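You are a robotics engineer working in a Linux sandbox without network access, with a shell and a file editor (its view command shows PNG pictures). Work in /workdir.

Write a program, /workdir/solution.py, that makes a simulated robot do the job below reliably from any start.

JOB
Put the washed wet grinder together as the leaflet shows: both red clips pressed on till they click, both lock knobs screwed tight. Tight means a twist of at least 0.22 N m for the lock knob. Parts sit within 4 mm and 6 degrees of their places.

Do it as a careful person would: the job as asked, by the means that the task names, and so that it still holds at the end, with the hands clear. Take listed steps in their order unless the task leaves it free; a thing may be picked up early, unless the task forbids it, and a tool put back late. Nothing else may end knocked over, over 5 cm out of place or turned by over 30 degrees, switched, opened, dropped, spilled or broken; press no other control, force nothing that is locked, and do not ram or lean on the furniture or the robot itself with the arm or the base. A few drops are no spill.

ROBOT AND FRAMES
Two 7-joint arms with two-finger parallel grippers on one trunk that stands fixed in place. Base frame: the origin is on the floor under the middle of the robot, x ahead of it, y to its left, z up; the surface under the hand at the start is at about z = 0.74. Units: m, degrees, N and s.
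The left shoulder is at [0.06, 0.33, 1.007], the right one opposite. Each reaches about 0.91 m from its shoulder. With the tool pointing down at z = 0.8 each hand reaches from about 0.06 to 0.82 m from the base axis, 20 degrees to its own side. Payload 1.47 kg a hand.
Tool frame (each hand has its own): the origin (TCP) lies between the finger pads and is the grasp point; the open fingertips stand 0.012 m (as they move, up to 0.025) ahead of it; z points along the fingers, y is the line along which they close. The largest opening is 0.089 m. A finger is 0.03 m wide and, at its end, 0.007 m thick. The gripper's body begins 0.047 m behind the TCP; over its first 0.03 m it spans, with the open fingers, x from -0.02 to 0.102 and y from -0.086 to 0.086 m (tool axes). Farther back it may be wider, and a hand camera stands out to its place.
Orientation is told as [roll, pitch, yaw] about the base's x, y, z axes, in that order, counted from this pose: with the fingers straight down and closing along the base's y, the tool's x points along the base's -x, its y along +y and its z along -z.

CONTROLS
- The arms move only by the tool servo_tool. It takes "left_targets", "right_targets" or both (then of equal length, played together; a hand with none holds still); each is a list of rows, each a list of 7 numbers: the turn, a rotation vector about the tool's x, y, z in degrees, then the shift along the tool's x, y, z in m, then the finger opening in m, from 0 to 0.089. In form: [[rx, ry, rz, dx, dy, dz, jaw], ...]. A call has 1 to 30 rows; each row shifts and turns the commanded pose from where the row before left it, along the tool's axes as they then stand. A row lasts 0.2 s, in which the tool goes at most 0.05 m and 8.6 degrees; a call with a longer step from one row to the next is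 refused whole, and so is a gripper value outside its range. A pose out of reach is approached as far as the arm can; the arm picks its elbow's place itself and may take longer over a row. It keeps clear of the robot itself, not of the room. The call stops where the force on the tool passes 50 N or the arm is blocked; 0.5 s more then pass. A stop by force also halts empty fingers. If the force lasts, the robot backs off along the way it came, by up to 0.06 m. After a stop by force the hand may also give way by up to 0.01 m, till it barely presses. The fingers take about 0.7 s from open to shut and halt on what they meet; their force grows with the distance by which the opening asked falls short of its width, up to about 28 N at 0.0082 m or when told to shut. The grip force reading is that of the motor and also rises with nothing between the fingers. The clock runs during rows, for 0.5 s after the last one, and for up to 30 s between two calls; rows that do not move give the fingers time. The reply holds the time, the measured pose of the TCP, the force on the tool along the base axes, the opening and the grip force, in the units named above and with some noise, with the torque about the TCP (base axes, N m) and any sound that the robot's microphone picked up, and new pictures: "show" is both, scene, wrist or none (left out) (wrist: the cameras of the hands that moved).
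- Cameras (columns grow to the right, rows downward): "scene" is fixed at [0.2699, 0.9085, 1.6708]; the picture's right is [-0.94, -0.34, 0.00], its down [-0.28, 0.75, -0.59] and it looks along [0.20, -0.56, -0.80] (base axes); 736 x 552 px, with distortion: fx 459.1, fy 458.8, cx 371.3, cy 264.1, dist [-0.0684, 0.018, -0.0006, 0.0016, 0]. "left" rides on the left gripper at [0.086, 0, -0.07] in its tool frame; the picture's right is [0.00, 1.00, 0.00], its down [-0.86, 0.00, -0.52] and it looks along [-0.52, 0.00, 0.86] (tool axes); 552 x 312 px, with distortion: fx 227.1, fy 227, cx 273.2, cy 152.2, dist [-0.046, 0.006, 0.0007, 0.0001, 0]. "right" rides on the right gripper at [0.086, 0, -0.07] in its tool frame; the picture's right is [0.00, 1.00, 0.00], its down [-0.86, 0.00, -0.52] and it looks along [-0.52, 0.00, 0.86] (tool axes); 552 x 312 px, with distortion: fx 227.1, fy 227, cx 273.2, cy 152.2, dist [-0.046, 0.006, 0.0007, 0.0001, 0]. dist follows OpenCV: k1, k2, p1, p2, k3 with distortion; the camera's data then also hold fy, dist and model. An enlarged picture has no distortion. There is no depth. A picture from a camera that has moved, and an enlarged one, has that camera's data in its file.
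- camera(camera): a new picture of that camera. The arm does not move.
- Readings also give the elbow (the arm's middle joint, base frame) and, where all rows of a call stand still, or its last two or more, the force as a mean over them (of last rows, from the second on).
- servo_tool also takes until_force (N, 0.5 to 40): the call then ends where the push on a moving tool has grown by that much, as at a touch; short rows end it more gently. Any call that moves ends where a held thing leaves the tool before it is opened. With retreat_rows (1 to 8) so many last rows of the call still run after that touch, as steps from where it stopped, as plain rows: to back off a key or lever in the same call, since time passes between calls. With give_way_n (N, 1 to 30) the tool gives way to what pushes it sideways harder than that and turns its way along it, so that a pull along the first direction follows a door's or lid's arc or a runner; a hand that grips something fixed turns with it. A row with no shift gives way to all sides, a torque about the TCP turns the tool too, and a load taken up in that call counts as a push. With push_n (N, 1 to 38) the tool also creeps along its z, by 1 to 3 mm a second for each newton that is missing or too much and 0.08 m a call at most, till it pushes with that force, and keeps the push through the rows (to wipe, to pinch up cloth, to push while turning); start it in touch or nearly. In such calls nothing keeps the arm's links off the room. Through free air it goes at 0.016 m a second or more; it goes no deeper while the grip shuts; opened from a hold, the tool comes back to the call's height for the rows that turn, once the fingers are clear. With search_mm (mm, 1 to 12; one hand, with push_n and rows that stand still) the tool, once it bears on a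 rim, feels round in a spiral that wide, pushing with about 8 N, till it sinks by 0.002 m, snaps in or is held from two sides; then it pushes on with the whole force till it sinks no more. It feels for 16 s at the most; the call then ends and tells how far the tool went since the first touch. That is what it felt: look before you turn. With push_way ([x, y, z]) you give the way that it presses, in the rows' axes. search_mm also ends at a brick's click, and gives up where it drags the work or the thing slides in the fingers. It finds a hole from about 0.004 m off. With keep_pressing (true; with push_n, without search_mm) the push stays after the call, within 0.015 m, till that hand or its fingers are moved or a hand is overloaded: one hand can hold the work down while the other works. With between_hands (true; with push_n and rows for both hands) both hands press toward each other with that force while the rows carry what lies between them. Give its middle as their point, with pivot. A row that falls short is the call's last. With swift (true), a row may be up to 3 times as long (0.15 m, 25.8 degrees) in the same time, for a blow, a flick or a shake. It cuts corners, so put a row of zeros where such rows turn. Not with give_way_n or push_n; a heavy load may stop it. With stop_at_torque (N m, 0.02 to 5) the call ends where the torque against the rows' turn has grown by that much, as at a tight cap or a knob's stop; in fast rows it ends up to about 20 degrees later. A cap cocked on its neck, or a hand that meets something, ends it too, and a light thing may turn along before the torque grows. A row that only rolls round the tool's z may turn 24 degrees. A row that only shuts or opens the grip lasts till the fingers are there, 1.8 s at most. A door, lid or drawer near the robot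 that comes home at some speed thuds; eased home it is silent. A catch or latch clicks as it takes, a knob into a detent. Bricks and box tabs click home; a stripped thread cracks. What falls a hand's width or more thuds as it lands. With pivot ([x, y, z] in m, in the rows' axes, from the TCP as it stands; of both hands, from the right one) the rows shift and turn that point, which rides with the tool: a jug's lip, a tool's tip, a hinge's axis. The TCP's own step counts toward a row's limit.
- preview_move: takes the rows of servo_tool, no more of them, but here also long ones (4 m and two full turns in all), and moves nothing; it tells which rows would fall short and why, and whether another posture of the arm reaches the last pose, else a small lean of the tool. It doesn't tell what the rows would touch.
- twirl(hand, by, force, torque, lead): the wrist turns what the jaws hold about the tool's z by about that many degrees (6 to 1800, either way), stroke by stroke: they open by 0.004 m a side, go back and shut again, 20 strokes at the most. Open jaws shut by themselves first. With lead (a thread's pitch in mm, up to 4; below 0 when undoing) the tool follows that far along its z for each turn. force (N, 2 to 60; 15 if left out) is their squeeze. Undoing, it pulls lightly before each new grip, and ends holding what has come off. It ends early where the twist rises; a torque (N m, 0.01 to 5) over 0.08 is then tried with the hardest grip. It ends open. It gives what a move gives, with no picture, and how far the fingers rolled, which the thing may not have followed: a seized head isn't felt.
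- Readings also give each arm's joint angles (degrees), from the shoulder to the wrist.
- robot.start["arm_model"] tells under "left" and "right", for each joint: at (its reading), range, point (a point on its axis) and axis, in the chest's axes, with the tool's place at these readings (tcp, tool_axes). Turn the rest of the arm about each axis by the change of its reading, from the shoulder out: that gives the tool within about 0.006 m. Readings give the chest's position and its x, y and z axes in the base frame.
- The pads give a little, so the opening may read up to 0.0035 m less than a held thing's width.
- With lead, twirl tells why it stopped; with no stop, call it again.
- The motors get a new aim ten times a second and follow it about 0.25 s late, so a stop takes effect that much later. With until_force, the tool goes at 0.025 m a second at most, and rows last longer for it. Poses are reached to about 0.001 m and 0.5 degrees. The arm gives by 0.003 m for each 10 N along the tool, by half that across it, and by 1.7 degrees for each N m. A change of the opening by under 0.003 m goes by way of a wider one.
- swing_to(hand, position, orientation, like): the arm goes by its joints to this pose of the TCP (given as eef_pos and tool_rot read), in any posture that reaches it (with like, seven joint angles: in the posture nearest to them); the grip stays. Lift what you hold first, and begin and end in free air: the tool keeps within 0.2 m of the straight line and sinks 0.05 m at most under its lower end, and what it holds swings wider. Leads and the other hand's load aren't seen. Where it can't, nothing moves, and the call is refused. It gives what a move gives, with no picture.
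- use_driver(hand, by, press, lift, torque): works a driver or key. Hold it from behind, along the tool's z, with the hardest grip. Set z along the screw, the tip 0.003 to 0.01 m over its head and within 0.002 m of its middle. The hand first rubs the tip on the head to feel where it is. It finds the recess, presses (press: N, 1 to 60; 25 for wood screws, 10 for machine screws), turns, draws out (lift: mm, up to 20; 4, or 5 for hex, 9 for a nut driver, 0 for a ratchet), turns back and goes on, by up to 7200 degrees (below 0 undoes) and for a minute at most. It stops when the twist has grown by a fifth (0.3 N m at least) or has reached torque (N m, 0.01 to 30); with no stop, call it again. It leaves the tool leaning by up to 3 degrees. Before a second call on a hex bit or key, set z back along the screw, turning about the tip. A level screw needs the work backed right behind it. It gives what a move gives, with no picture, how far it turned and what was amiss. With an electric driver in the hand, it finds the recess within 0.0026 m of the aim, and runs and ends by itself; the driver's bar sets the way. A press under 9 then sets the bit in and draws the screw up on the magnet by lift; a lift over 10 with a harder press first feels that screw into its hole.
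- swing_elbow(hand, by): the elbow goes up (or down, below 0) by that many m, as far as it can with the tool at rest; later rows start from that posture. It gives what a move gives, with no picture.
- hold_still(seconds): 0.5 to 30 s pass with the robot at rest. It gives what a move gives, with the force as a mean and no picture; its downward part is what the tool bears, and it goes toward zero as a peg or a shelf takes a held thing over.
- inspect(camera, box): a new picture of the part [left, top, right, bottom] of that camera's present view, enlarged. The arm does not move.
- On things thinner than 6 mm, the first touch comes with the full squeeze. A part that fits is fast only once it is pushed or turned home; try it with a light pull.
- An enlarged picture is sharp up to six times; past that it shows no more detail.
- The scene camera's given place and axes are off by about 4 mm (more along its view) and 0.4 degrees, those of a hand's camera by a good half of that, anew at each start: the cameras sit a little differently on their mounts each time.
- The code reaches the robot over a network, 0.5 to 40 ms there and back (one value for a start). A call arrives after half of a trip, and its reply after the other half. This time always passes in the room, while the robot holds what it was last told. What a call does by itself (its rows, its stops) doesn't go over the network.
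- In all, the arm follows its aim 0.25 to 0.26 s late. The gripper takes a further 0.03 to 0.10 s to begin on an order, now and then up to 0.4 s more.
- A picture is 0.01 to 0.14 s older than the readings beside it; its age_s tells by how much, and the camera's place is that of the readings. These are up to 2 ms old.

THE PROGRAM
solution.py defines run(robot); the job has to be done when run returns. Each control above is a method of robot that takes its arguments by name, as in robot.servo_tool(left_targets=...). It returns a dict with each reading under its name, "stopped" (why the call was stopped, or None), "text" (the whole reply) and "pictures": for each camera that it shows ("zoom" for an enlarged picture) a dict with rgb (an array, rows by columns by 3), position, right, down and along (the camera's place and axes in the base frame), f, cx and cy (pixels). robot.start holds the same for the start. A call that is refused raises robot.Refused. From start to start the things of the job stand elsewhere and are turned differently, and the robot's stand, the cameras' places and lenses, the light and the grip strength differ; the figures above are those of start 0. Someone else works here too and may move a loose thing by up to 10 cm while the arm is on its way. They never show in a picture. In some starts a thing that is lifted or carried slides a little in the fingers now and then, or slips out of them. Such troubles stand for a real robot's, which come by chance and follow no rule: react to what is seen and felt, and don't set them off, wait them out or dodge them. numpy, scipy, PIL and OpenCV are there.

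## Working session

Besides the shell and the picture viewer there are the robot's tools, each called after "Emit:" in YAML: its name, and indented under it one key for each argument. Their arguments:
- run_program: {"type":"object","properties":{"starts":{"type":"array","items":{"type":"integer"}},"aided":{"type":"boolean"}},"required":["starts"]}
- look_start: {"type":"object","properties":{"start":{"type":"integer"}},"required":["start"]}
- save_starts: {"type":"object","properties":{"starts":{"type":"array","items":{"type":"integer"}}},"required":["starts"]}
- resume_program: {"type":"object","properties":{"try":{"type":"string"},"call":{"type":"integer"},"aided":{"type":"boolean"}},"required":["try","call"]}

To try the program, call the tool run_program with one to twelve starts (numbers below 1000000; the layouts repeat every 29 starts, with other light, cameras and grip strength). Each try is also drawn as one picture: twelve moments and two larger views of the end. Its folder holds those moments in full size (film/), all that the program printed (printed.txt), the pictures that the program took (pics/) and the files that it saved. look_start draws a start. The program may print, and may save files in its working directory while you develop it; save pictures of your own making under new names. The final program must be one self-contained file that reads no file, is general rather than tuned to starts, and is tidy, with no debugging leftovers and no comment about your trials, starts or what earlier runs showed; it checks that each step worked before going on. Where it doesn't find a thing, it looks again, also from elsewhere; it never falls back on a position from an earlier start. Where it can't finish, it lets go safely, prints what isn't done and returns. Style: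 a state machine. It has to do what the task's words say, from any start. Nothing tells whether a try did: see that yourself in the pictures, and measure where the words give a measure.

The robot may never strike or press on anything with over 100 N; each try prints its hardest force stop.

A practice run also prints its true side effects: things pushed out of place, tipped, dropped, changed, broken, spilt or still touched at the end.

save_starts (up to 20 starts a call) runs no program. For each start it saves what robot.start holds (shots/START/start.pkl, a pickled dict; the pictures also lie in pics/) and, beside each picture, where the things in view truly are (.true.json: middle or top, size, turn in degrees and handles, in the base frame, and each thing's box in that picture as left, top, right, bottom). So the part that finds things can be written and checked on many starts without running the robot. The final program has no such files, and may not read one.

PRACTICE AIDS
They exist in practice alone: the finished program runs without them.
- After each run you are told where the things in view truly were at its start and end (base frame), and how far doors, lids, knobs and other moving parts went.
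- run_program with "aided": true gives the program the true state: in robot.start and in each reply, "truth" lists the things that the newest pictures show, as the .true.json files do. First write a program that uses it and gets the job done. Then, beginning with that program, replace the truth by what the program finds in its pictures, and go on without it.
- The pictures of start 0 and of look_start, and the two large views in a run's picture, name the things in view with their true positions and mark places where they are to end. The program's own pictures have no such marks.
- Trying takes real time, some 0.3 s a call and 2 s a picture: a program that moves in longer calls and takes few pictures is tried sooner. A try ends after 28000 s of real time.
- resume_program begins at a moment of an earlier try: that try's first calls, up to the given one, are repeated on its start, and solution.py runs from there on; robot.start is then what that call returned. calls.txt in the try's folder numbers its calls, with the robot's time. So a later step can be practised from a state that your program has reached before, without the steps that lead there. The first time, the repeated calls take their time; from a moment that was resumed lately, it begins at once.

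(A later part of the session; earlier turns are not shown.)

```bash
cd /workdir; cat src/h_job.py src/z_main.py
```

```text
# ---------------------------------------------------------------- the job

LOOKOUTS = ((0.32, 0.2), (0.32, 0.6), (0.64, 0.6), (0.64, 0.15), (0.64, -0.15), (0.32, -0.22))
CLOSER_LOOKOUTS = tuple(itertools.product((0.28, 0.5, 0.72), (-0.32, -0.05, 0.2, 0.45, 0.72)))
PROBES = np.array([(0, 0, 0), (-1, 0, 0), (1, 0, 0), (0, 1, 0), (0, -1, 0), (-2, 0, 0)]) * MM
PATIENCE = 30
SEATED = 2 * MM
TIGHT = 0.31
LEAD = 1.25


class Job:
    """The state machine: each state is a method that returns the next one.

    `move` is the move in hand; it ends in `seat`, at `spot` on that seat's support, or else on the worktop."""

    def __init__(self, robot):
        self.rig = Rig(robot)
        self.bench = Bench(self.rig)
        self.eyes = Eyes(self.bench)
        self.planner = Planner(self.bench)
        self.move = self.seat = self.spot = self.suspect = None
        self.views = []
        self.effort = self.searches = self.tries = 0

    @property
    def open_seats(self):
        return [seat for seat in SEATS if all(thing.seat is not seat for thing in self.bench.things)]

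    def run(self):
        state = self.survey
        while state:
            state = self.attempt(state)

    def attempt(self, state):
        try:
            return state()
        except (Setback, ValueError, IndexError, cv2.error) as setback:
            print(f"{state.__name__}: {setback}")
            self.effort += 2
            return self.recover if self.effort <= PATIENCE else self.give_up

    # finding the parts

    def survey(self):
        self.eyes.find_leaflet()
        for place in LOOKOUTS:
            hand = self.eyes.look_out(np.r_[place, TABLE], 0.45, (180, 90, 270))
            if hand:
                view = hand.picture()
                self.eyes.refine_leaflet(view)
                self.eyes.scan(hand, view)
        return self.search if self.bench.missing() else self.calibrate

    def search(self):
        """Look again, first at the place where something went amiss, then from other places, till nothing is missing."""
        spins = np.roll([180, 90, 270, 30], self.searches)
        self.searches += 1
        places = list(CLOSER_LOOKOUTS)
        doubtful = [thing.middle[:2] for thing in self.bench.loose() if thing.score <= CLEAR]
        if self.suspect is None and doubtful:
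            self.suspect = doubtful[0]
        if self.suspect is not None:
            places = [self.suspect] + sorted(places, key=lambda place: np.linalg.norm(self.suspect - place))
        self.suspect = None
        for count, place in enumerate(places):
            hand = self.eyes.look_out(np.r_[place, TABLE], 0.38, spins)
            if hand:
                view = hand.picture()
                if not count:
                    self.eyes.recheck(hand, view)
                self.eyes.scan(hand, view)
                if not self.bench.missing():
                    break
        return self.choose

    def calibrate(self):
        for hand in self.rig.hands:
            if not hand.calibrated:
                self.eyes.calibrate(hand)
        if not any(hand.calibrated for hand in self.rig.hands):
            self.bench.things.remove(self.bench.one(BASE))
            raise Setback("the base couldn't be measured")
        self.eyes.refit()
        self.bench.note_places()
        return self.choose

    def examine(self):
        """See which way up a part lies that may have fallen over."""
        thing = next(thing for thing in self.bench.loose(self.open_seats[0].kind) if thing.upset)
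        thing.upset, views = False, self.eyes.view_round(thing)
        if not views or self.eyes.tell_rest(thing, views):
            return self.choose
        self.forget(thing)
        return self.search

    def choose(self):
        """Plan the next move: a fallen part is stood up, an upright one goes to its seat."""
        self.move = self.seat = None
        self.effort += 1
        if not self.open_seats:
            return self.finish
        if self.effort > PATIENCE:
            return self.give_up
        kind = self.open_seats[0].kind
        loose = self.bench.loose(kind)
        if not loose or not self.bench.all(BASE):
            raise Setback(f"the {(BASE if loose else kind).name} wasn't found")
        if not any(hand.calibrated for hand in self.rig.hands):
            return self.calibrate
        if any(thing.upset for thing in loose):
            return self.examine
        fallen = [thing for thing in loose if lean(thing.frame) > FALLEN]
        first = (fallen or loose)[0]
        self.move = (self.planner.righting(first) if fallen else self.way_to_seat(loose)) or self.planner.clearing(first)
        if self.move is None:
            self.suspect = first.middle[:2]
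            raise Setback(f"no way was found to grip the {kind.name}")
        self.move.thing.frame, self.tries = self.move.origin, 0
        return self.approach

    def way_to_seat(self, loose):
        """The move that takes one of the parts to a seat or, where that is hard, to a spot from which it is easier."""
        seats = [seat for seat in self.open_seats if seat.kind is loose[0].kind]
        support = self.bench.one(seats[0].support).frame
        fitters = {hand: cost for hand, cost in zip(self.rig.hands, (0.0, 1.5)) if hand.calibrated}
        targets = [frame for seat in seats for frame in alike(seat.kind, support @ seat.frame)]
        move = direct = cheapest(self.planner.fitting(fitters, thing, seats[0], targets) for thing in loose)
        if direct is None or direct.cost > DEAR:
            move = cheapest([direct] + [self.planner.staging(fitters, thing, seats[0], targets) for thing in loose])
        if move and move is direct:
            self.spot = inverse(support) @ move.target
            self.seat = min(seats, key=lambda seat: distance(seat.frame, self.spot))
        return move

    # taking a part

    def approach(self):
        """Come over the part in two stages, measuring it at each."""
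        move, hand, thing = self.move, self.move.hand, self.move.thing
        clear = move.grip.depth + 0.012
        self.bench.make_way(hand)
        hand.set_jaw(min(hand.jaw, move.opening))
        if not self.bench.travel(hand, hand.above(thing.frame @ move.grip.frame, clear + 0.06)):
            raise Setback(f"there is no way to the {thing.kind.name}")
        hand.set_jaw(move.opening)
        for nearer in (False, True):
            if nearer:
                hand.go([raised(thing.frame @ move.grip.frame, clear)], 0.005, until_force=7)
                hand.wait()
            if not self.eyes.relocate(hand, thing):
                self.forget(thing)
                return self.search
            if distance(thing.frame, move.origin) > 0.006 or angle_between(thing.frame, move.origin) > 8:
                return self.choose
        return self.take

    def take(self):
        move, hand, thing = self.move, self.move.hand, self.move.thing
        goal = thing.frame @ move.grip.frame
        self.eyes.all_upright = False
        hand.go([raised(goal, hand.tool[2, 3] - goal[2, 3] - 0.003), goal], 0.004, until_force=7)
        hand.set_jaw(0)
        if not self.holds():
            raise Setback(f"the fingers missed the {thing.kind.name}")
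        self.eyes.measure_grip(hand, thing)
        hand.load, move.origin = thing, thing.frame
        return self.lift

    def lift(self):
        hand, thing = self.move.hand, self.move.thing
        if thing.kind is DRUM:
            hand.go([self.holding(tipped(thing.frame, angle)) for angle in np.linspace(0, HANGING, 18)[1:]], 0.008, 2.5)
        hand.go([raised(hand.command, 0.025)], 0.008)
        return self.carry

    def holds(self):
        """Whether the fingers stand as far apart as the part is wide; a fallen one may turn between them."""
        width = self.move.grip.width
        least = width / 3 if lean(self.move.origin) > FALLEN else width - 0.0045
        return least < self.move.hand.width < width + 0.003

    def holding(self, frame):
        """The tool's pose at which the held part is at that pose."""
        return frame @ inverse(self.move.thing.in_hand)

    @property
    def landing(self):
        """The tool's pose at which the held part comes to rest."""
        target = self.move.target
        return self.holding(tipped(on_foot(target), HANGING) if self.move.thing.kind is DRUM else target)

    @property
    def entry(self):
        return self.seat.entry if self.seat else 0.0

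    @property
    def shortfall(self):
        """How far the held part is above the place that it can be pushed to."""
        return self.move.hand.tool[2, 3] - self.landing[2, 3] - (self.seat.thread if self.seat else 0.0)

    # putting it in place

    def carry(self):
        """Take the part over its place, stopping where the camera can still see the seat under it."""
        hand = self.move.hand
        if not any(self.bench.travel(hand, hand.above(self.landing, self.entry + HOVER + more)) for more in (0.045, 0.0)):
            raise Setback(f"there is no way to carry the {hand.load.kind.name}")
        if not self.holds():
            raise Setback(f"the {hand.load.kind.name} is no longer in the fingers")
        if not self.seat and hand.load.kind is not DRUM:
            return self.set_down
        self.eyes.measure_slide(hand)
        if self.seat:
            self.views = self.eyes.view_support(hand, self.bench.one(self.seat.support), self.move.target)
        hand.go([hand.above(self.landing, self.entry + HOVER)], 0.005, until_force=7)
        return self.align

    def set_down(self):
        """Lower the part till it meets the worktop."""
        hand = self.move.hand
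        if not hand.feel([raised(self.landing, HOVER)], 0.005, 6):
            hand.feel([raised(self.landing, -0.008)], 0.003, 6)
        return self.release

    def align(self):
        """Measure the part and its support with the same camera, so that the camera's errors cancel."""
        move, hand = self.move, self.move.hand
        self.eyes.measure_slide(hand)
        if self.seat:
            support = self.bench.one(self.seat.support)
            self.views = self.views + self.eyes.view_support(hand, support, move.target)
            move.target = self.eyes.measure_support(hand, support, self.views) @ self.spot
        self.views = []
        return self.insert

    def insert(self):
        """Lower the part till it touches; each further try aims a little to another side."""
        hand, self.rig.sounds = self.move.hand, []
        goal = shift(*apply(turn("z", heading(self.landing)), PROBES[self.tries])) @ self.landing
        for rise in (0.014, 0.009, 0.004):
            hand.go([raised(goal, self.entry + rise)], 0.005, until_force=7)
        if not hand.feel([raised(goal, -0.008)], 0.002, 4 if hand.load.kind is DRUM else 6) and not self.clicked():
            raise Setback(f"the {hand.load.kind.name} met nothing at its place")
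        hand.wait()
        return self.settle

    def settle(self):
        """Go on by the kind of part, and by how far down it has got."""
        kind = self.move.thing.kind
        if kind is DRUM:
            return self.roll_down
        if kind is CLIP:
            return self.click
        if self.shortfall > SEATED:
            return self.ease
        return self.screw if kind is KNOB else self.release

    def ease(self):
        """The part has stopped short: see whether it slid in the fingers, else let it find its way in under a push."""
        hand = self.move.hand
        for options in ({}, {"give_way_n": 2}, {"search_mm": 4}):
            if options:
                hand.press_down(8, 10, **options)
            self.eyes.measure_slide(hand)
            if self.shortfall <= SEATED:
                return self.settle
        return self.retry

    def retry(self):
        """Lift the part off, to measure and try again."""
        hand = self.move.hand
        if self.tries + 1 == len(PROBES):
            raise Setback(f"the {hand.load.kind.name} doesn't go on")
        self.tries += 1
        hand.go([raised(hand.tool, max(0.0, self.entry - self.shortfall) + 0.012)], 0.005, until_force=15)
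        return self.carry

    def roll_down(self):
        hand, target = self.move.hand, self.move.target
        if self.shortfall > 0.005:
            raise Setback("the drum met something above its place")
        last = 3.2 if on_foot(target) is not target else 0.0
        hand.go([self.holding(tipped(on_foot(target), angle)) for angle in np.linspace(HANGING, last, 18)], 0.006, 2)
        hand.go([self.holding(target)], 0.003, 1)
        return self.release

    def click(self):
        """Press the clip on till it is heard to take."""
        hand = self.move.hand
        if not self.clicked():
            hand.feel([raised(hand.tool, -0.008)], 0.001, 9)
        return self.release if self.clicked() else self.retry

    def clicked(self):
        return self.move.thing.kind is CLIP and any("snap" in sound or "click" in sound for sound in self.rig.sounds)

    def screw(self):
        """Turn the knob down its stud till it is tight on the lock arm."""
        hand = self.move.hand
        tight = any("rose to the torque" in hand.use("twirl", by=1800, force=15, torque=TIGHT, lead=LEAD)["text"]
                    for _ in range(6))
        if tight and self.shortfall + self.seat.thread < 0.005:
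            hand.jaw = hand.width
            return self.release
        for _ in range(3):
            hand.use("twirl", by=-900, force=15, lead=-LEAD)
        hand.set_jaw(0)
        return self.retry

    def release(self):
        move, hand, thing = self.move, self.move.hand, self.move.thing
        thing.frame = nearest_alike(thing.kind, hand.tool @ thing.in_hand, move.target)
        hand.set_jaw(move.grip.width + RELEASE)
        hand.load = None
        self.withdraw(hand, move.grip.depth + 0.01)
        return self.verify if self.seat else self.check_spot

    def withdraw(self, hand, clear):
        """Lift the hand off the part, and on to where the camera has it all in view."""
        start = hand.tool
        if hand.follow([raised(start, clear)], 0.005, until_force=10) not in (None, SHORT):
            raise Setback("the hand is caught")
        hand.follow([hand.above(start, clear + 0.03)], 0.02)

    def check_spot(self):
        """See how a part stands that has been put down on the worktop."""
        move, thing = self.move, self.move.thing
        thing.frame, thing.upset = move.target, lean(move.origin) > FALLEN
        if thing.upset or self.eyes.relocate(move.hand, thing):
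            return self.choose
        self.forget(thing)
        return self.search

    def verify(self):
        """See that the part is in its seat. If it doesn't show there, it is looked for on the worktop."""
        move, hand, thing, kind = self.move, self.move.hand, self.move.thing, self.seat.kind
        support = self.bench.one(self.seat.support)
        place = nearest_alike(kind, support.frame @ self.seat.frame, move.target if kind.period else support.frame)
        seen = self.eyes.measure_fitted(hand, thing)
        for spin in (180, 90, 270):
            if not sits(kind, seen, place) and self.eyes.look_from(hand, thing.middle, 0.2, spin):
                again = self.eyes.measure_fitted(hand, thing)
                seen = seen if again is None else again
        if seen is not None and not sits(kind, seen, place):
            thing.frame = seen
            raise Setback(f"the {kind.name} doesn't sit right")
        thing.frame = place @ turn("z", heading(inverse(place) @ seen)) if kind is CRADLE and seen is not None else place
        thing.support, thing.seat, thing.score = support, self.seat, CLEAR if seen is None else 1.0
        self.planner.failed, self.effort = [], 0
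        return self.search if seen is None else self.choose

    # when something goes wrong

    def forget(self, thing):
        self.suspect = thing.middle[:2]
        self.bench.things.remove(thing)

    def recover(self):
        """Get clear and look again. What is still held is put back or, where that has failed too, put down."""
        move = self.move
        if move is None:
            return self.search
        hand, thing = move.hand, move.thing
        self.planner.failed.append((hand, move.origin @ move.grip.frame))
        hand.wait(3)
        if hand.load and self.holds() and move.target is not move.origin:
            hand.follow([raised(hand.tool, 0.03)], 0.005, until_force=15)
            move.target, self.seat, self.tries = move.origin, None, 0
            return self.carry
        self.move, self.suspect, thing.upset = None, thing.middle[:2], len(thing.kind.rests) > 1
        if hand.load:
            thing.frame = hand.tool @ thing.in_hand
            self.forget(thing)
        self.let_go(hand, move)
        return self.search

    def let_go(self, hand, move):
        """Lower whatever is in the fingers till it rests, open them and lift them clear."""
        if hand.load and hand.width > 1.5 * MM:
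            hand.follow([raised(hand.tool, TABLE - hand.tool[2, 3])], 0.004, until_force=6)
        hand.load = None
        hand.set_jaw(max(hand.jaw, move.grip.width + RELEASE))
        self.withdraw(hand, move.grip.depth + 0.01)

    def give_up(self):
        if self.move:
            with contextlib.suppress(Setback):
                self.let_go(self.move.hand, self.move)
        return self.finish

    def finish(self):
        for hand in self.rig.hands:
            with contextlib.suppress(Setback):
                self.bench.travel(hand, hand.park)
        undone = [seat.kind.name for seat in self.open_seats]
        unseen = [thing.kind.name for thing in self.bench.things if thing.seat and thing.score <= CLEAR]
        print("Not done: " + ", ".join(undone) if undone else "The grinder is put together.")
        if unseen:
            print("Felt to go home but not seen there: " + ", ".join(unseen))
        return None


def sits(kind, frame, place):
    """Whether a part seen at `frame` is in its place; the cradle is free to turn on its bush.

    A clip has clicked and a knob has come tight by now, so it is enough that they show."""
    if frame is None or kind in (CLIP, KNOB):
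        return frame is not None
    off = inverse(place) @ nearest_alike(kind, frame, place)
    x, y, z = apply(off, kind.middle) - kind.middle
    slant = math.degrees(math.asin(abs(off[2, 0]))) if kind is STONE else lean(off)
    return math.hypot(x, y) < 0.0055 and abs(z) < 0.0035 and slant < 6 and abs(heading(off)) < (20 if kind is CRADLE else 8)


def run(robot):
    Job(robot).run()
```

```bash
cd /workdir; cat dev/off.py; cat dev/build.py; cat dev/hook.py; cat dev/why.py; cat dev/tumble.py; cat dev/sum.sh dev/lg.sh
```

```text
import sys,glob,pickle,time; sys.path.insert(0,'/workdir/dev')
for f in sorted(glob.glob('/workdir/src/[a-y]_*.py')): exec(compile(open(f).read(),f,'exec'))
from mont import mont
np.set_printoptions(suppress=True,linewidth=200)
class Fake:
    def __init__(s,n): s.start=pickle.load(open(f'/workdir/shots/{n}/start.pkl','rb'))
KINDS={k.name:k for k in (BASE,LEAFLET,COUPLER,DRUM,BUSH,CRADLE,STONE,CLIP,WIPER,LID,ARM,KNOB)}
def truth_frame(t):
    off={'grinder base':(0.047,0),'green wiper':(0.005,0.012),'lock arm':(0.0875,0),'leaflet':(0,0.0965)}.get(t['name'],(0,0))
    return shift(*t['centre'][:2],TABLE)@turn('z',t['yaw'])@shift(-off[0],-off[1])
def load(n):
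    d=glob.glob(f'/workdir/runs/01[123]_start{n}/z.pkl')[0]
    S,T,log=pickle.load(open(d,'rb'))
    mounts={'left':np.eye(4),'right':np.eye(4)};V=[]
    for tag,side,pic,tool,w in S:
        v=View(pic,mounts[side]);v.tool=tool;v.screens=[(finger_shape(w,1.2),tool)];v.tag=tag;v.side=side;V.append(v)
    things=[Thing(KINDS[t['name']],truth_frame(t)) for t in T]
    if n==9: things=[t for t in things if not(t.kind is CRADLE and t.frame[0,3]>0.28)]
    return V,things,log
def draw(v,items,scale=1,screens=(),gamma=0.8):
    im=cv2.resize(v.rgb,None,fx=scale,fy=scale,interpolation=cv2.INTER_CUBIC)
    im=np.clip((im/255.)**gamma*255,0,255).astype(np.uint8)
    for shape,frame in items:
        m=Match(v,shape,frame,screens)
        for p in m.pixels: cv2.circle(im,tuple(np.round(((p+0.5)*scale-0.5)*16).astype(int).tolist()),10,(0,255,0),-1,cv2.LINE_AA,4)
    return im
def load_cal(n):
    V,things,log=load(n);M=pickle.load(open('/workdir/dev/mounts.pkl','rb'))[n]
    for v in V:
        if v.side=='left': v.mount[:]=M[0]
        elif n not in (9,10,12): v.mount[:]=M[1]
    return [v for v in V if v.tag=='survey'],things
def run_data(run):
    ST,V=pickle.load(open(glob.glob(f'/workdir/runs/{run}/z.pkl')[0],'rb'));out={}
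    for d in V:
        pic=dict(d['pic']);pic['rgb']=cv2.imdecode(pic['rgb'],1);v=View(pic,d['mount']);v.tool=v.stated@inverse(CAMERA);v.screens=[(finger_shape(d['width'],1.2),v.tool)];v.truth=d['truth'];v.side=d['side'];v.grip=d['width'];out[d['n']]=v
    return ST,out
def things_of(S):
    out=[]
    for name,d,*_ in S['things']:
        t=Thing({**KINDS,'arm pedestal':PEDESTAL}[name],None);t.__dict__.update(d);out.append(t)
    for t,e in zip(out,S['things']):
        if len(e)>2 and e[2] is not None: t.support=out[e[2]]
    return out
def save(ims,name='a',cols=2):
    h=max(i.shape[0] for i in ims);w=max(i.shape[1] for i in ims)
    ims=[cv2.copyMakeBorder(i,0,h-i.shape[0],0,w-i.shape[1],0) for i in ims]
    while len(ims)%cols: ims.append(np.zeros_like(ims[0]))
    cv2.imwrite(f'/workdir/pics/{name}.png',np.vstack([np.hstack(ims[i:i+cols]) for i in range(0,len(ims),cols)])[...,::-1])
def job_at(run,idx):
    import io,os
    ST,V=pickle.load(open(glob.glob(f'/workdir/runs/{run}/z.pkl')[0],'rb'))
    class R: start=ST['start']
    job=Job(R());src=open('/workdir/dev/hook.py').read();a=src.index('def restore');b=src.index('def wrap_log')
    g=dict(globals());g['KINDS']={**KINDS,'arm pedestal':PEDESTAL};g['N']=[0];exec(src[a:b],g);g['restore'](job,ST['list'][idx]);return job
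"""build.py [--aided] [--resume RUN IDX] [--stop EXPR] [--extra FILE]"""
import sys,glob,pickle,base64,zlib,os
a=sys.argv[1:]
src=''.join(open(f).read() for f in sorted(glob.glob('/workdir/src/[a-y]_*.py')))
if '--final' in a:
    open('/workdir/solution.py','w').write(src+open('/workdir/src/z_main.py').read());sys.exit()
lay={}
if '--aided' in a:
    if not os.path.exists('/workdir/dev/layouts.pkl'):
        exec(open('/workdir/dev/off.py').read())
        pickle.dump({n:[(t.kind.name,t.frame.round(4).tolist()) for t in load(n)[1]] for n in range(15)},open('/workdir/dev/layouts.pkl','wb'))
    lay=pickle.load(open('/workdir/dev/layouts.pkl','rb'))
res=''
if '--resume' in a:
    run,idx=a[a.index('--resume')+1:][:2]
    ST,V=pickle.load(open(glob.glob(f'/workdir/runs/{run}/z.pkl')[0],'rb'));S=ST['list'][int(idx)]
    res=base64.b64encode(zlib.compress(pickle.dumps((ST['start'],S)))).decode();print('resume at call',S['n'],S['state'])
stop='lambda job,name:'+a[a.index('--stop')+1] if '--stop' in a else 'None'
extra=open(a[a.index('--extra')+1]).read() if '--extra' in a else ''
open('/workdir/solution.py','w').write(src+open('/workdir/dev/hook.py').read()+f'\nLAYOUTS={lay!r}\nRESUME={res!r}\nSTOP={stop}\n'+extra)


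# ======================================================= DEV HOOK
import pickle, time, base64, zlib, traceback
KINDS={k.name:k for k in (BASE,LEAFLET,COUPLER,DRUM,BUSH,CRADLE,STONE,CLIP,WIPER,LID,ARM,KNOB,PEDESTAL)}
LOG=open('log.txt','w');N=[0];VIEWS=[];TRUTH=[];STATES={}
def log(*a): print(*a,file=LOG,flush=True)
def f3(v,k=1000): return '['+' '.join(f'{x*k:.1f}' for x in v)+']'
def fp(F): return f3(F[:3,3]-[0,0,TABLE])+' h%.1f l%.1f'%(heading(F),lean(F))
def fd(F): return f3(F[:3,3])+f3(np.degrees(rotation_vector(F)),1)
def truth_frame(t):
    off={'grinder base':(0.045,0),'green wiper':(0.005,0.012),'lock arm':(0.0875,0),'leaflet':(0,0.0965)}.get(t['name'],(0,0))
    return shift(*t['centre'][:2],t['foot_top_z'][0])@turn('z',t['yaw'])@shift(-off[0],-off[1])
_call=Rig.call
def call(self,control,**a):
    N[0]+=1
    r=_call(self,control,**a)
    if r.get('truth'): TRUTH[:]=r['truth']+[t for t in TRUTH if not any(u['name']==t['name'] and np.linalg.norm(np.subtract(u['centre'],t['centre']))<(0.02 if KINDS.get(t['name'],BASE).count>1 else 9) for u in r['truth'])]
    side=a.get('hand') or ('left' if 'left_targets' in a else 'right' if 'right_targets' in a else None)
    if side:
        h=self.left if side=='left' else self.right
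        opt={k:v for k,v in a.items() if not k.endswith('targets') and k!='hand'}
        n=len(a.get(side+'_targets',[]))
        snd=[l for l in r['text'].split('\n') if not l.startswith(('left_','right_','clock','chest')) and 'joints allow a turn' not in l]
        log(f"  {N[0]} t{r.get('clock',0):.0f} {control[:5]} {side[0]} n{n} {opt or ''} p{f3(h.tool[:3,3]-[0,0,TABLE])} F{f3(h.force,1)} T{f3(h.reading('wrist_torque'),100)} w{h.width*1000:.1f} g{h.reading('gripper_force'):.0f} Q{f3(h.reading('joint angles'),1)} {' | '.join(snd)[:400]}")
    return r
Rig.call=call
_as_view=Hand.as_view
def as_view(self,pic):
    v=_as_view(self,pic)
    if N[0]:
        VIEWS.append(dict(n=N[0],side=self.side,pic={**{k:pic[k] for k in pic if k!='rgb'},'rgb':cv2.imencode('.png',pic['rgb'])[1]},mount=self.mount.copy(),width=self.width,truth=list(TRUTH)))
    return v
Hand.as_view=as_view
def snapshot(job,state):
    b=job.bench;mv=job.move;ix=lambda t:b.things.index(t) if t in b.things else None;sx=lambda s:None if s is None else SEATS.index(s)
    return dict(n=N[0],state=state.__name__,things=[(t.kind.name,dict(frame=t.frame,score=t.score,in_hand=t.in_hand,upset=t.upset,seat=sx(t.seat)),ix(t.support)) for t in b.things],places=b.places,
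        hands=[dict(mount=h.mount.copy(),command=h.command,bias=h.bias,jaw=h.jaw,calibrated=h.calibrated,load=ix(h.load)) for h in job.rig.hands],
        seat=sx(job.seat),upright=job.eyes.all_upright,
        job={k:v for k,v in job.__dict__.items() if k not in('rig','bench','eyes','planner','move','seat','views')},sounds=list(job.rig.sounds),failed=[(h.side,f) for h,f in job.planner.failed],
        move=mv and dict(cost=mv.cost,hand=mv.hand.side,thing=ix(mv.thing),kind=mv.thing.kind.name,frame=mv.thing.frame,grip=mv.grip.__dict__,opening=mv.opening,target=mv.target,origin=mv.origin),
        reply={k:v for k,v in job.rig.reply.items() if k not in('pictures','truth','arm_model')})
def restore(job,S):
    b=job.bench;b.things=[]
    for name,d,_ in S['things']:
        t=Thing(KINDS[name],None);t.__dict__.update(d);b.things.append(t)
        if t.seat is not None: t.seat=SEATS[t.seat]
    for t,(_,_,i) in zip(b.things,S['things']): t.support=None if i is None else b.things[i]
    b.places=S['places'];H={'left':job.rig.left,'right':job.rig.right}
    for h,d in zip(job.rig.hands,S['hands']):
        h.mount[:]=d['mount'];h.bias=d['bias'];h.command=d['command'];h.jaw=d['jaw'];h.calibrated=d['calibrated'];h.load=None if d['load'] is None else b.things[d['load']]
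    job.rig.sounds=S['sounds'];job.planner.failed=[(H[s],f) for s,f in S['failed']]
    m=S['move']
    if 'upright' in S:
        job.__dict__.update(S['job']);job.seat=None if S['seat'] is None else SEATS[S['seat']];job.eyes.all_upright=S['upright']
    else:
        for t in b.things:
            if t.support: t.seat=min((s for s in SEATS if s.kind is t.kind),key=lambda s:distance(t.support.frame@s.frame,t.frame))
        if m: m={**m,'grip':dict(frame=m['grip'],width=m['handle']['width'],depth=KINDS[m['kind']].high[2]-m['handle']['lowest'],cost=0)}
    if m:
        job.move=Move(m['cost'],H[m['hand']],Thing(KINDS[m['kind']],m['frame']) if m['thing'] is None else b.things[m['thing']],Grip(**m['grip']),m['opening'],m['target']);job.move.origin=m['origin']
    job.rig.reply={**job.rig.reply,**S['reply']};N[0]=S['n']
    return getattr(job,S['state'])
def wrap_log(cls,name,after):
    if not hasattr(cls,name): return
    f=getattr(cls,name)
    def g(self,*a,**k):
        t0=time.process_time();r=f(self,*a,**k)
        try: log(f' {name} {time.process_time()-t0:.1f}s',after(self,r,*a))
        except Exception as e: log(' logfail',name,e)
        return r
    setattr(cls,name,g)
def vs_truth(thing):
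    T=[t for t in TRUTH if t['name']==thing.kind.name]
    if not T: return ''
    t=min(T,key=lambda t:np.linalg.norm(t['centre']-thing.middle))
    return f"true {fp(truth_frame(t))} tilt{t['tilt']}"
RATE=[];LASTIN={}
_quality=Match.quality
def quality(self,*a):
    q=_quality(self,*a);RATE.append(q);return q
Match.quality=quality
def R2(n=12):
    r=np.round(RATE[-n:],2);RATE.clear();return r
def things_log(b):
    return ''.join(f"\n    {t.kind.name} {t.score:.2f} {fp(t.frame)} {vs_truth(t)}" for t in b.things if t.kind is not PEDESTAL and not t.support)+f" missing {[k.name for k in b.missing()]}"
wrap_log(Eyes,'calibrate',lambda e,r,h:f"{h.calibrated} {R2()} mount {fd(h.mount)} base {fp(e.bench.one(BASE).frame)} {vs_truth(e.bench.one(BASE))}")
wrap_log(Eyes,'refit',lambda e,r:things_log(e.bench))
wrap_log(Eyes,'scan',lambda e,r,h,v:(R2(),[k.name for k in e.bench.missing()])[1])
wrap_log(Eyes,'refine_leaflet',lambda e,r,v:(R2(),[f'{fp(t.frame)} {vs_truth(t)}' for t in e.bench.all(LEAFLET)])[1])
wrap_log(Eyes,'tell_rest',lambda e,r,t,v:(R2(),f'{t.kind.name} views {len(v)} {t.score:.2f} {fp(t.frame)} z{f3(t.frame[:3,2],1)} up{f3(t.frame[2,:3],1)} {vs_truth(t)}')[1])
wrap_log(Eyes,'sight_closely',lambda e,r,h,k,f,s,*a:(R2(),r and f"{k.name} {r.score:.2f} q{r.quality:.2f} m{r.misfit:.1f} s{r.share:.2f} {fp(r.frame)} {vs_truth(Thing(k,r.frame))}")[1])
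def _grip(e,r,h,t):
    LASTIN[0]=t.in_hand;return f"{fp(t.frame)} {vs_truth(t)}"
wrap_log(Eyes,'measure_grip',_grip)
def _slide(e,r,h):
    t=h.load;old=h.tool@LASTIN.get(0,t.in_hand);new=h.tool@t.in_hand;LASTIN[0]=t.in_hand
    return f"{R2(7)} slide {fd(inverse(old)@new)} at {fp(new)} {vs_truth(Thing(t.kind,new))}"
wrap_log(Eyes,'measure_slide',_slide)
wrap_log(Eyes,'measure_support',lambda e,r,h,s,v:f"{R2(4)} {fp(r)} {vs_truth(s)}")
wrap_log(Eyes,'measure_fitted',lambda e,r,h,t:f"{R2(1)} {r is not None and fp(r)} {vs_truth(t)}")
def aided_survey(job):
    b=job.bench
    b.things+=[Thing(KINDS[n],np.array(F)) for n,F in LAYOUTS[min(LAYOUTS,key=lambda k:layout_gap(job,k))]]
    return job.calibrate
def layout_gap(job,k):
    return sum(min([np.linalg.norm(np.array(F)[:2,3]-truth_frame(t)[:2,3]) for n,F in LAYOUTS[k] if n==t['name']]+[1]) for t in job.rig.robot.start['truth'] if t['name'] in KINDS)
def run(robot):
    if RESUME:
        start,S=pickle.loads(zlib.decompress(base64.b64decode(RESUME)))
        class Proxy:
            def __getattr__(s,k): return start if k=='start' else getattr(robot,k)
        job=Job(Proxy());state=restore(job,S)
    else:
        start={**robot.start,'pictures':{s:{**robot.start['pictures'][s],'rgb':np.zeros(robot.start['pictures'][s]['rgb'].shape,np.uint8)} for s in('left','right','scene')}}
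        job=Job(robot);state=job.survey
    STATES['start']=start;t00=time.time()
    def logged(state):
        def inner():
            try: return state()
            except Setback as e: log('!! SETBACK',e);raise
            except Exception: log('!! ERROR',traceback.format_exc());raise
        inner.__name__=state.__name__;return inner
    try:
        while state:
            name=state.__name__;STATES.setdefault('list',[]).append(snapshot(job,state))
            if STOP and STOP(job,name): break
            t0=time.process_time();log(f'== {name} #{len(STATES["list"])-1} n{N[0]} real {time.time()-t00:.0f} cpu {t0:.0f}')
            state=aided_survey(job) if name=='survey' and LAYOUTS else job.attempt(logged(state))
            mv=job.move
            if name=='choose' and mv: log(f" PLAN {time.process_time()-t0:.0f}s {mv.thing.kind.name} {mv.hand.side} cost {mv.cost:.1f} pitch {180-lean(mv.origin@mv.grip.frame):.0f} {'RELAY' if job.seat is None else ''} from {fp(mv.thing.frame)} to {fp(mv.target)}")
            if name in('insert','ease','click','screw') and mv and mv.hand.load: log(f" shortfall {job.shortfall*1000:.1f}")
            if name=='release': log(f" left at {fp(mv.thing.frame)} off {fd(inverse(mv.target)@mv.thing.frame)}")
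            if name=='search': log(things_log(job.bench))
    except Exception:
        log(traceback.format_exc());print(traceback.format_exc()[-600:])
    print('open seats',len(job.open_seats),'calls',N[0],'real',round(time.time()-t00),'cpu',round(time.process_time()))
    pickle.dump((STATES,VIEWS),open('z.pkl','wb'))
exec(open('/workdir/dev/off.py').read())
def why(b,h,goal):
    gj=h.posture(goal);print('goal joints',None if gj is None else np.degrees(gj).round(),'now',np.degrees(h.joints).round(),h.tool[:3,3].round(3))
    for margin,bulge in itertools.product((0.03,0.014),(0,-0.08,0.07,-0.16)):
        P=b.arch(h,h.sweep(goal,gj,bulge),margin)
        if not P: print(margin,bulge,'arch none');continue
        j=h.joints;oj=b.rig.other(h).joints;msg='ok'
        for c,f in enumerate(P):
            j=h.solve(f,j)
            if j is None: msg=f'ik {c}/{len(P)} {f[:3,3].round(3)}';break
            if c>1 and not b.arm_fits(h,j,oj):
                apart=np.linalg.norm(h.outline(j)[:,None]-b.rig.other(h).outline(oj),axis=2).min()
                msg=f'fit {c}/{len(P)} {f[:3,3].round(3)} apart {apart:.3f} gap {b.gap(h.links(j),b.all(PEDESTAL),0.1):.3f}';break
        print(margin,bulge,msg)
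if __name__=='__main__':
    job=job_at('022_start14',177);why(job.bench,job.rig.right,job.rig.right.park)
    job=job_at('022_start0',35);mv=job.move;why(job.bench,mv.hand,mv.hand.above(mv.thing.frame@mv.grip,mv.depth+0.072))
    print(job.rig.right.tool[:3,3],np.degrees(job.rig.right.joints).round())

TUMBLE={2:[CLIP,WIPER,KNOB,BUSH,CLIP],3:[WIPER,CLIP,STONE,KNOB,WIPER],4:[KNOB,CLIP,WIPER,COUPLER,CLIP],5:[BUSH,WIPER,CLIP,KNOB,WIPER],
        7:[STONE,WIPER,KNOB,CLIP,BUSH],8:[CLIP,KNOB,WIPER,CLIP,COUPLER],13:[WIPER,WIPER,CLIP,STONE,KNOB]}
TODO=[];_Job=Job
class TestJob(_Job):
    dropped=False;tumble=False
    @property
    def open_seats(self): return [s for s in SEATS if TODO and s.kind is TODO[0]][:1]
    def way_to_seat(self,loose):
        if self.dropped:
            log('UPRIGHT',TODO[0].name,[vs_truth(t) for t in loose]);print('upright',TODO.pop(0).name,N[0]);self.dropped=False;self.effort=0;self.planner.failed=[]
            if not TODO: return None
            loose=self.bench.loose(TODO[0])
        self.tumble=True;best=None
        for t in loose:
            for spot in self.planner.free_spots(t)[:3]:
                T=[raised(f,0.02+0.012*(len(TODO)%3)) for f in turned(t.kind,spot,range(0,360,45),t.kind.resting(-65,0))+turned(t.kind,spot,range(0,360,45),t.kind.resting(65,0))+turned(t.kind,spot,range(0,360,45),t.kind.resting(65,90))+turned(t.kind,spot,range(0,360,45),t.kind.resting(-65,90))]
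                best=cheapest([best,self.planner.best_move(self.planner.movers,t,[g for g in upright_grips(t.kind) if g.cost<1.7][::1 if t.kind.period>90 else 5],T,0.04)])
                if best: break
        return best
    def insert(self):
        if not self.tumble: return _Job.insert(self)
        hand=self.move.hand;hand.go([self.landing],0.01,until_force=7);hand.set_jaw(self.move.grip.width+0.02)
        self.tumble=False;self.dropped=True;self.move.grip=Grip(self.move.grip.frame,0.2,self.move.grip.depth,0);self.planner.failed=[]
        raise Setback('dropped')
_run=run
def run(robot):
    global Job,LAYOUTS
    class J:
        class rig: pass
    J.rig.robot=robot
    k=min(LAYOUTS,key=lambda k:layout_gap(J,k))
    if k in TUMBLE: Job=TestJob;TODO[:]=TUMBLE[k]
    else: LAYOUTS={}
    _run(robot)
#!/bin/bash
# sum.sh run : one block per part
grep -E "PLAN|SETBACK|ERROR|Error|measure_|shortfall|left at|heard|twirl|calibrate .*s " /workdir/runs/$1/log.txt | sed -e 's/ T\[[^]]*\]//' -e 's/ Q\[[^]]*\]//' -e 's/ [0-9.]*s / /' -e 's/measure_//' -e 's/ l0.0 tilt/ t/' -e 's/ l0.0//g' | cut -c1-${W:-170}
#!/bin/bash
# lg.sh run [from] [to] : compact log
sed -e 's/\(left\|right\) joints allow a turn about the tool.s z of: \[[^]]*\]//' -e 's/the force on the tool changed by as much as was asked.*/FORCE/' -e "${T:-s/ T\[[^]]*\]//}" -e "${Q:-s/ Q\[[^]]*\]//}" /workdir/runs/$1/log.txt | sed -n "${2:-1},${3:-\$}p" | cut -c1-${W:-220}
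```

```bash
cd /workdir; cat dev/plan_test.py; cat dev/right_test.py; cat dev/sub.py
```

```text
exec(open('/workdir/dev/off.py').read())
for n in map(int,sys.argv[1].split(',')):
    V,things,log=load(n);job=Job(Fake(n));bench=job.bench;bench.things+=things;bench.note_places()
    for h in job.rig.hands: h.calibrated=True
    out=[];T0=time.time()
    while job.open_seats:
        seat=job.open_seats[0]
        try: job.effort=0;job.choose()
        except Setback as e: out.append(f'{seat.kind.name} FAIL');break
        mv=job.move;th=mv.thing;th.frame=mv.target
        out.append(f"{seat.kind.name.split()[1]} {'' if job.seat else 'RELAY '}{mv.hand.side[0]} {mv.cost:.1f}"+(f' p{180-lean(mv.grip.frame):.0f}' if lean(mv.grip.frame)<179 else ''))
        if job.seat:
            th.seat=job.seat;th.support=bench.one(seat.support)
            if not th.kind.period: th.frame=th.support.frame@job.seat.frame
    print(n,round(time.time()-T0),'s:',' | '.join(out),flush=True)
exec(open('/workdir/dev/off.py').read())
def put(hand,tool,width):
    q=hand.posture(tool)
    if q is None: return False
    y,p,r=Rotation.from_matrix(tool[:3,:3]@TOOL_DOWN).as_euler('ZYX',degrees=True)
    hand.rig.reply={**hand.rig.reply,hand.side+'_eef_pos':tool[:3,3]-hand.bias,hand.side+'_tool_rot':[r,p,y],hand.side+'_joint angles':np.degrees(q),hand.side+'_grip_width':width};return True
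rng=np.random.default_rng(int(sys.argv[2]))
for n in map(int,sys.argv[1].split(',')):
    V,things,log=load(n);job=Job(Fake(n));bench=job.bench;bench.things+=things;bench.note_places()
    for h in job.rig.hands: h.calibrated=True
    out=[]
    for seat in SEATS:
        kind=seat.kind;th=bench.loose(kind)[0];home=th.frame
        if len(kind.rests)>1 and (kind in(CLIP,WIPER,KNOB) or rng.random()<.5):
            rest=kind.rests[rng.integers(1,len(kind.rests))]
            for k in range(20):
                th.frame=turned(kind,np.r_[apply(home,kind.middle)[:2]+rng.normal(0,.015,2),TABLE],[rng.uniform(0,360)],rest)[0]
                if bench.gap(apply(th.frame,kind.bulk.point),[th])>0.004: break
            txt=f'{kind.name.split()[1]}{lean(rest):.0f}:';t0=time.time()
            for k in range(4):
                if lean(th.frame)<FALLEN: break
                for h in job.rig.hands: put(h,h.park,0.04)
                mv=job.planner.righting(th)
                if not mv:
                    tilt=lean(th.frame);roll=math.degrees(math.atan2(th.frame[2,1],-th.frame[2,0]));r=kind.resting(tilt,roll)
                    lv=np.isfinite([(job.planner.arm_cost(h,th.frame@g.frame,.07),job.planner.hand_cost(th.frame@g.frame,(g.width,g.width+.009),th,th.frame)) for g in level_grips(kind,r) for h in job.rig.hands])
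                    txt+=f' NONE at {th.middle[:2].round(2)} level {len(lv)} {lv.sum(0)} both {lv.all(1).sum()} gap {bench.gap(apply(th.frame,kind.bulk.point),[th]):.3f} spots {len(job.planner.free_spots(th))}';break
                h=mv.hand;put(h,h.park,mv.opening)
                ok1=bench.route(h,h.above(th.frame@mv.grip.frame,mv.grip.depth+0.072))
                put(h,raised(th.frame@mv.grip.frame,0.025),mv.grip.width);h.load=th;th.in_hand=inverse(mv.grip.frame)
                ok2=any(bench.route(h,h.above(mv.target@mv.grip.frame,HOVER+m)) for m in(0.045,0));h.load=None
                txt+=f" {h.side[0]}{mv.cost:.0f}>{lean(mv.target):.0f}{'' if ok1 else '!APPR'}{'' if ok2 else '!CARRY'}"
                th.frame=raised(mv.target,TABLE-apply(mv.target,np.concatenate(kind.look.corners))[:,2].min())
            out.append(txt+f' {time.time()-t0:.0f}s')
        th.support=bench.one(seat.support);th.frame=th.support.frame@seat.frame;th.seat=seat
    print(n,' | '.join(o for o in out if 'NONE' in o or '!' in o or '-v' in sys.argv),len(out),flush=True)
A,B,C,D,E,F,G,H=[__import__('glob').glob(f'/workdir/src/{k}_*.py')[0] for k in 'abcdefgh']
def sub(p,a,b):
    s=open(p).read();assert s.count(a)==1,(p,a,s.count(a));open(p,'w').write(s.replace(a,b))
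def cut(p,a,b,new):
    s=open(p).read();i=s.index(a);k=s.index(b,i) if b else len(s);open(p,'w').write(s[:i]+new+s[k:])
```

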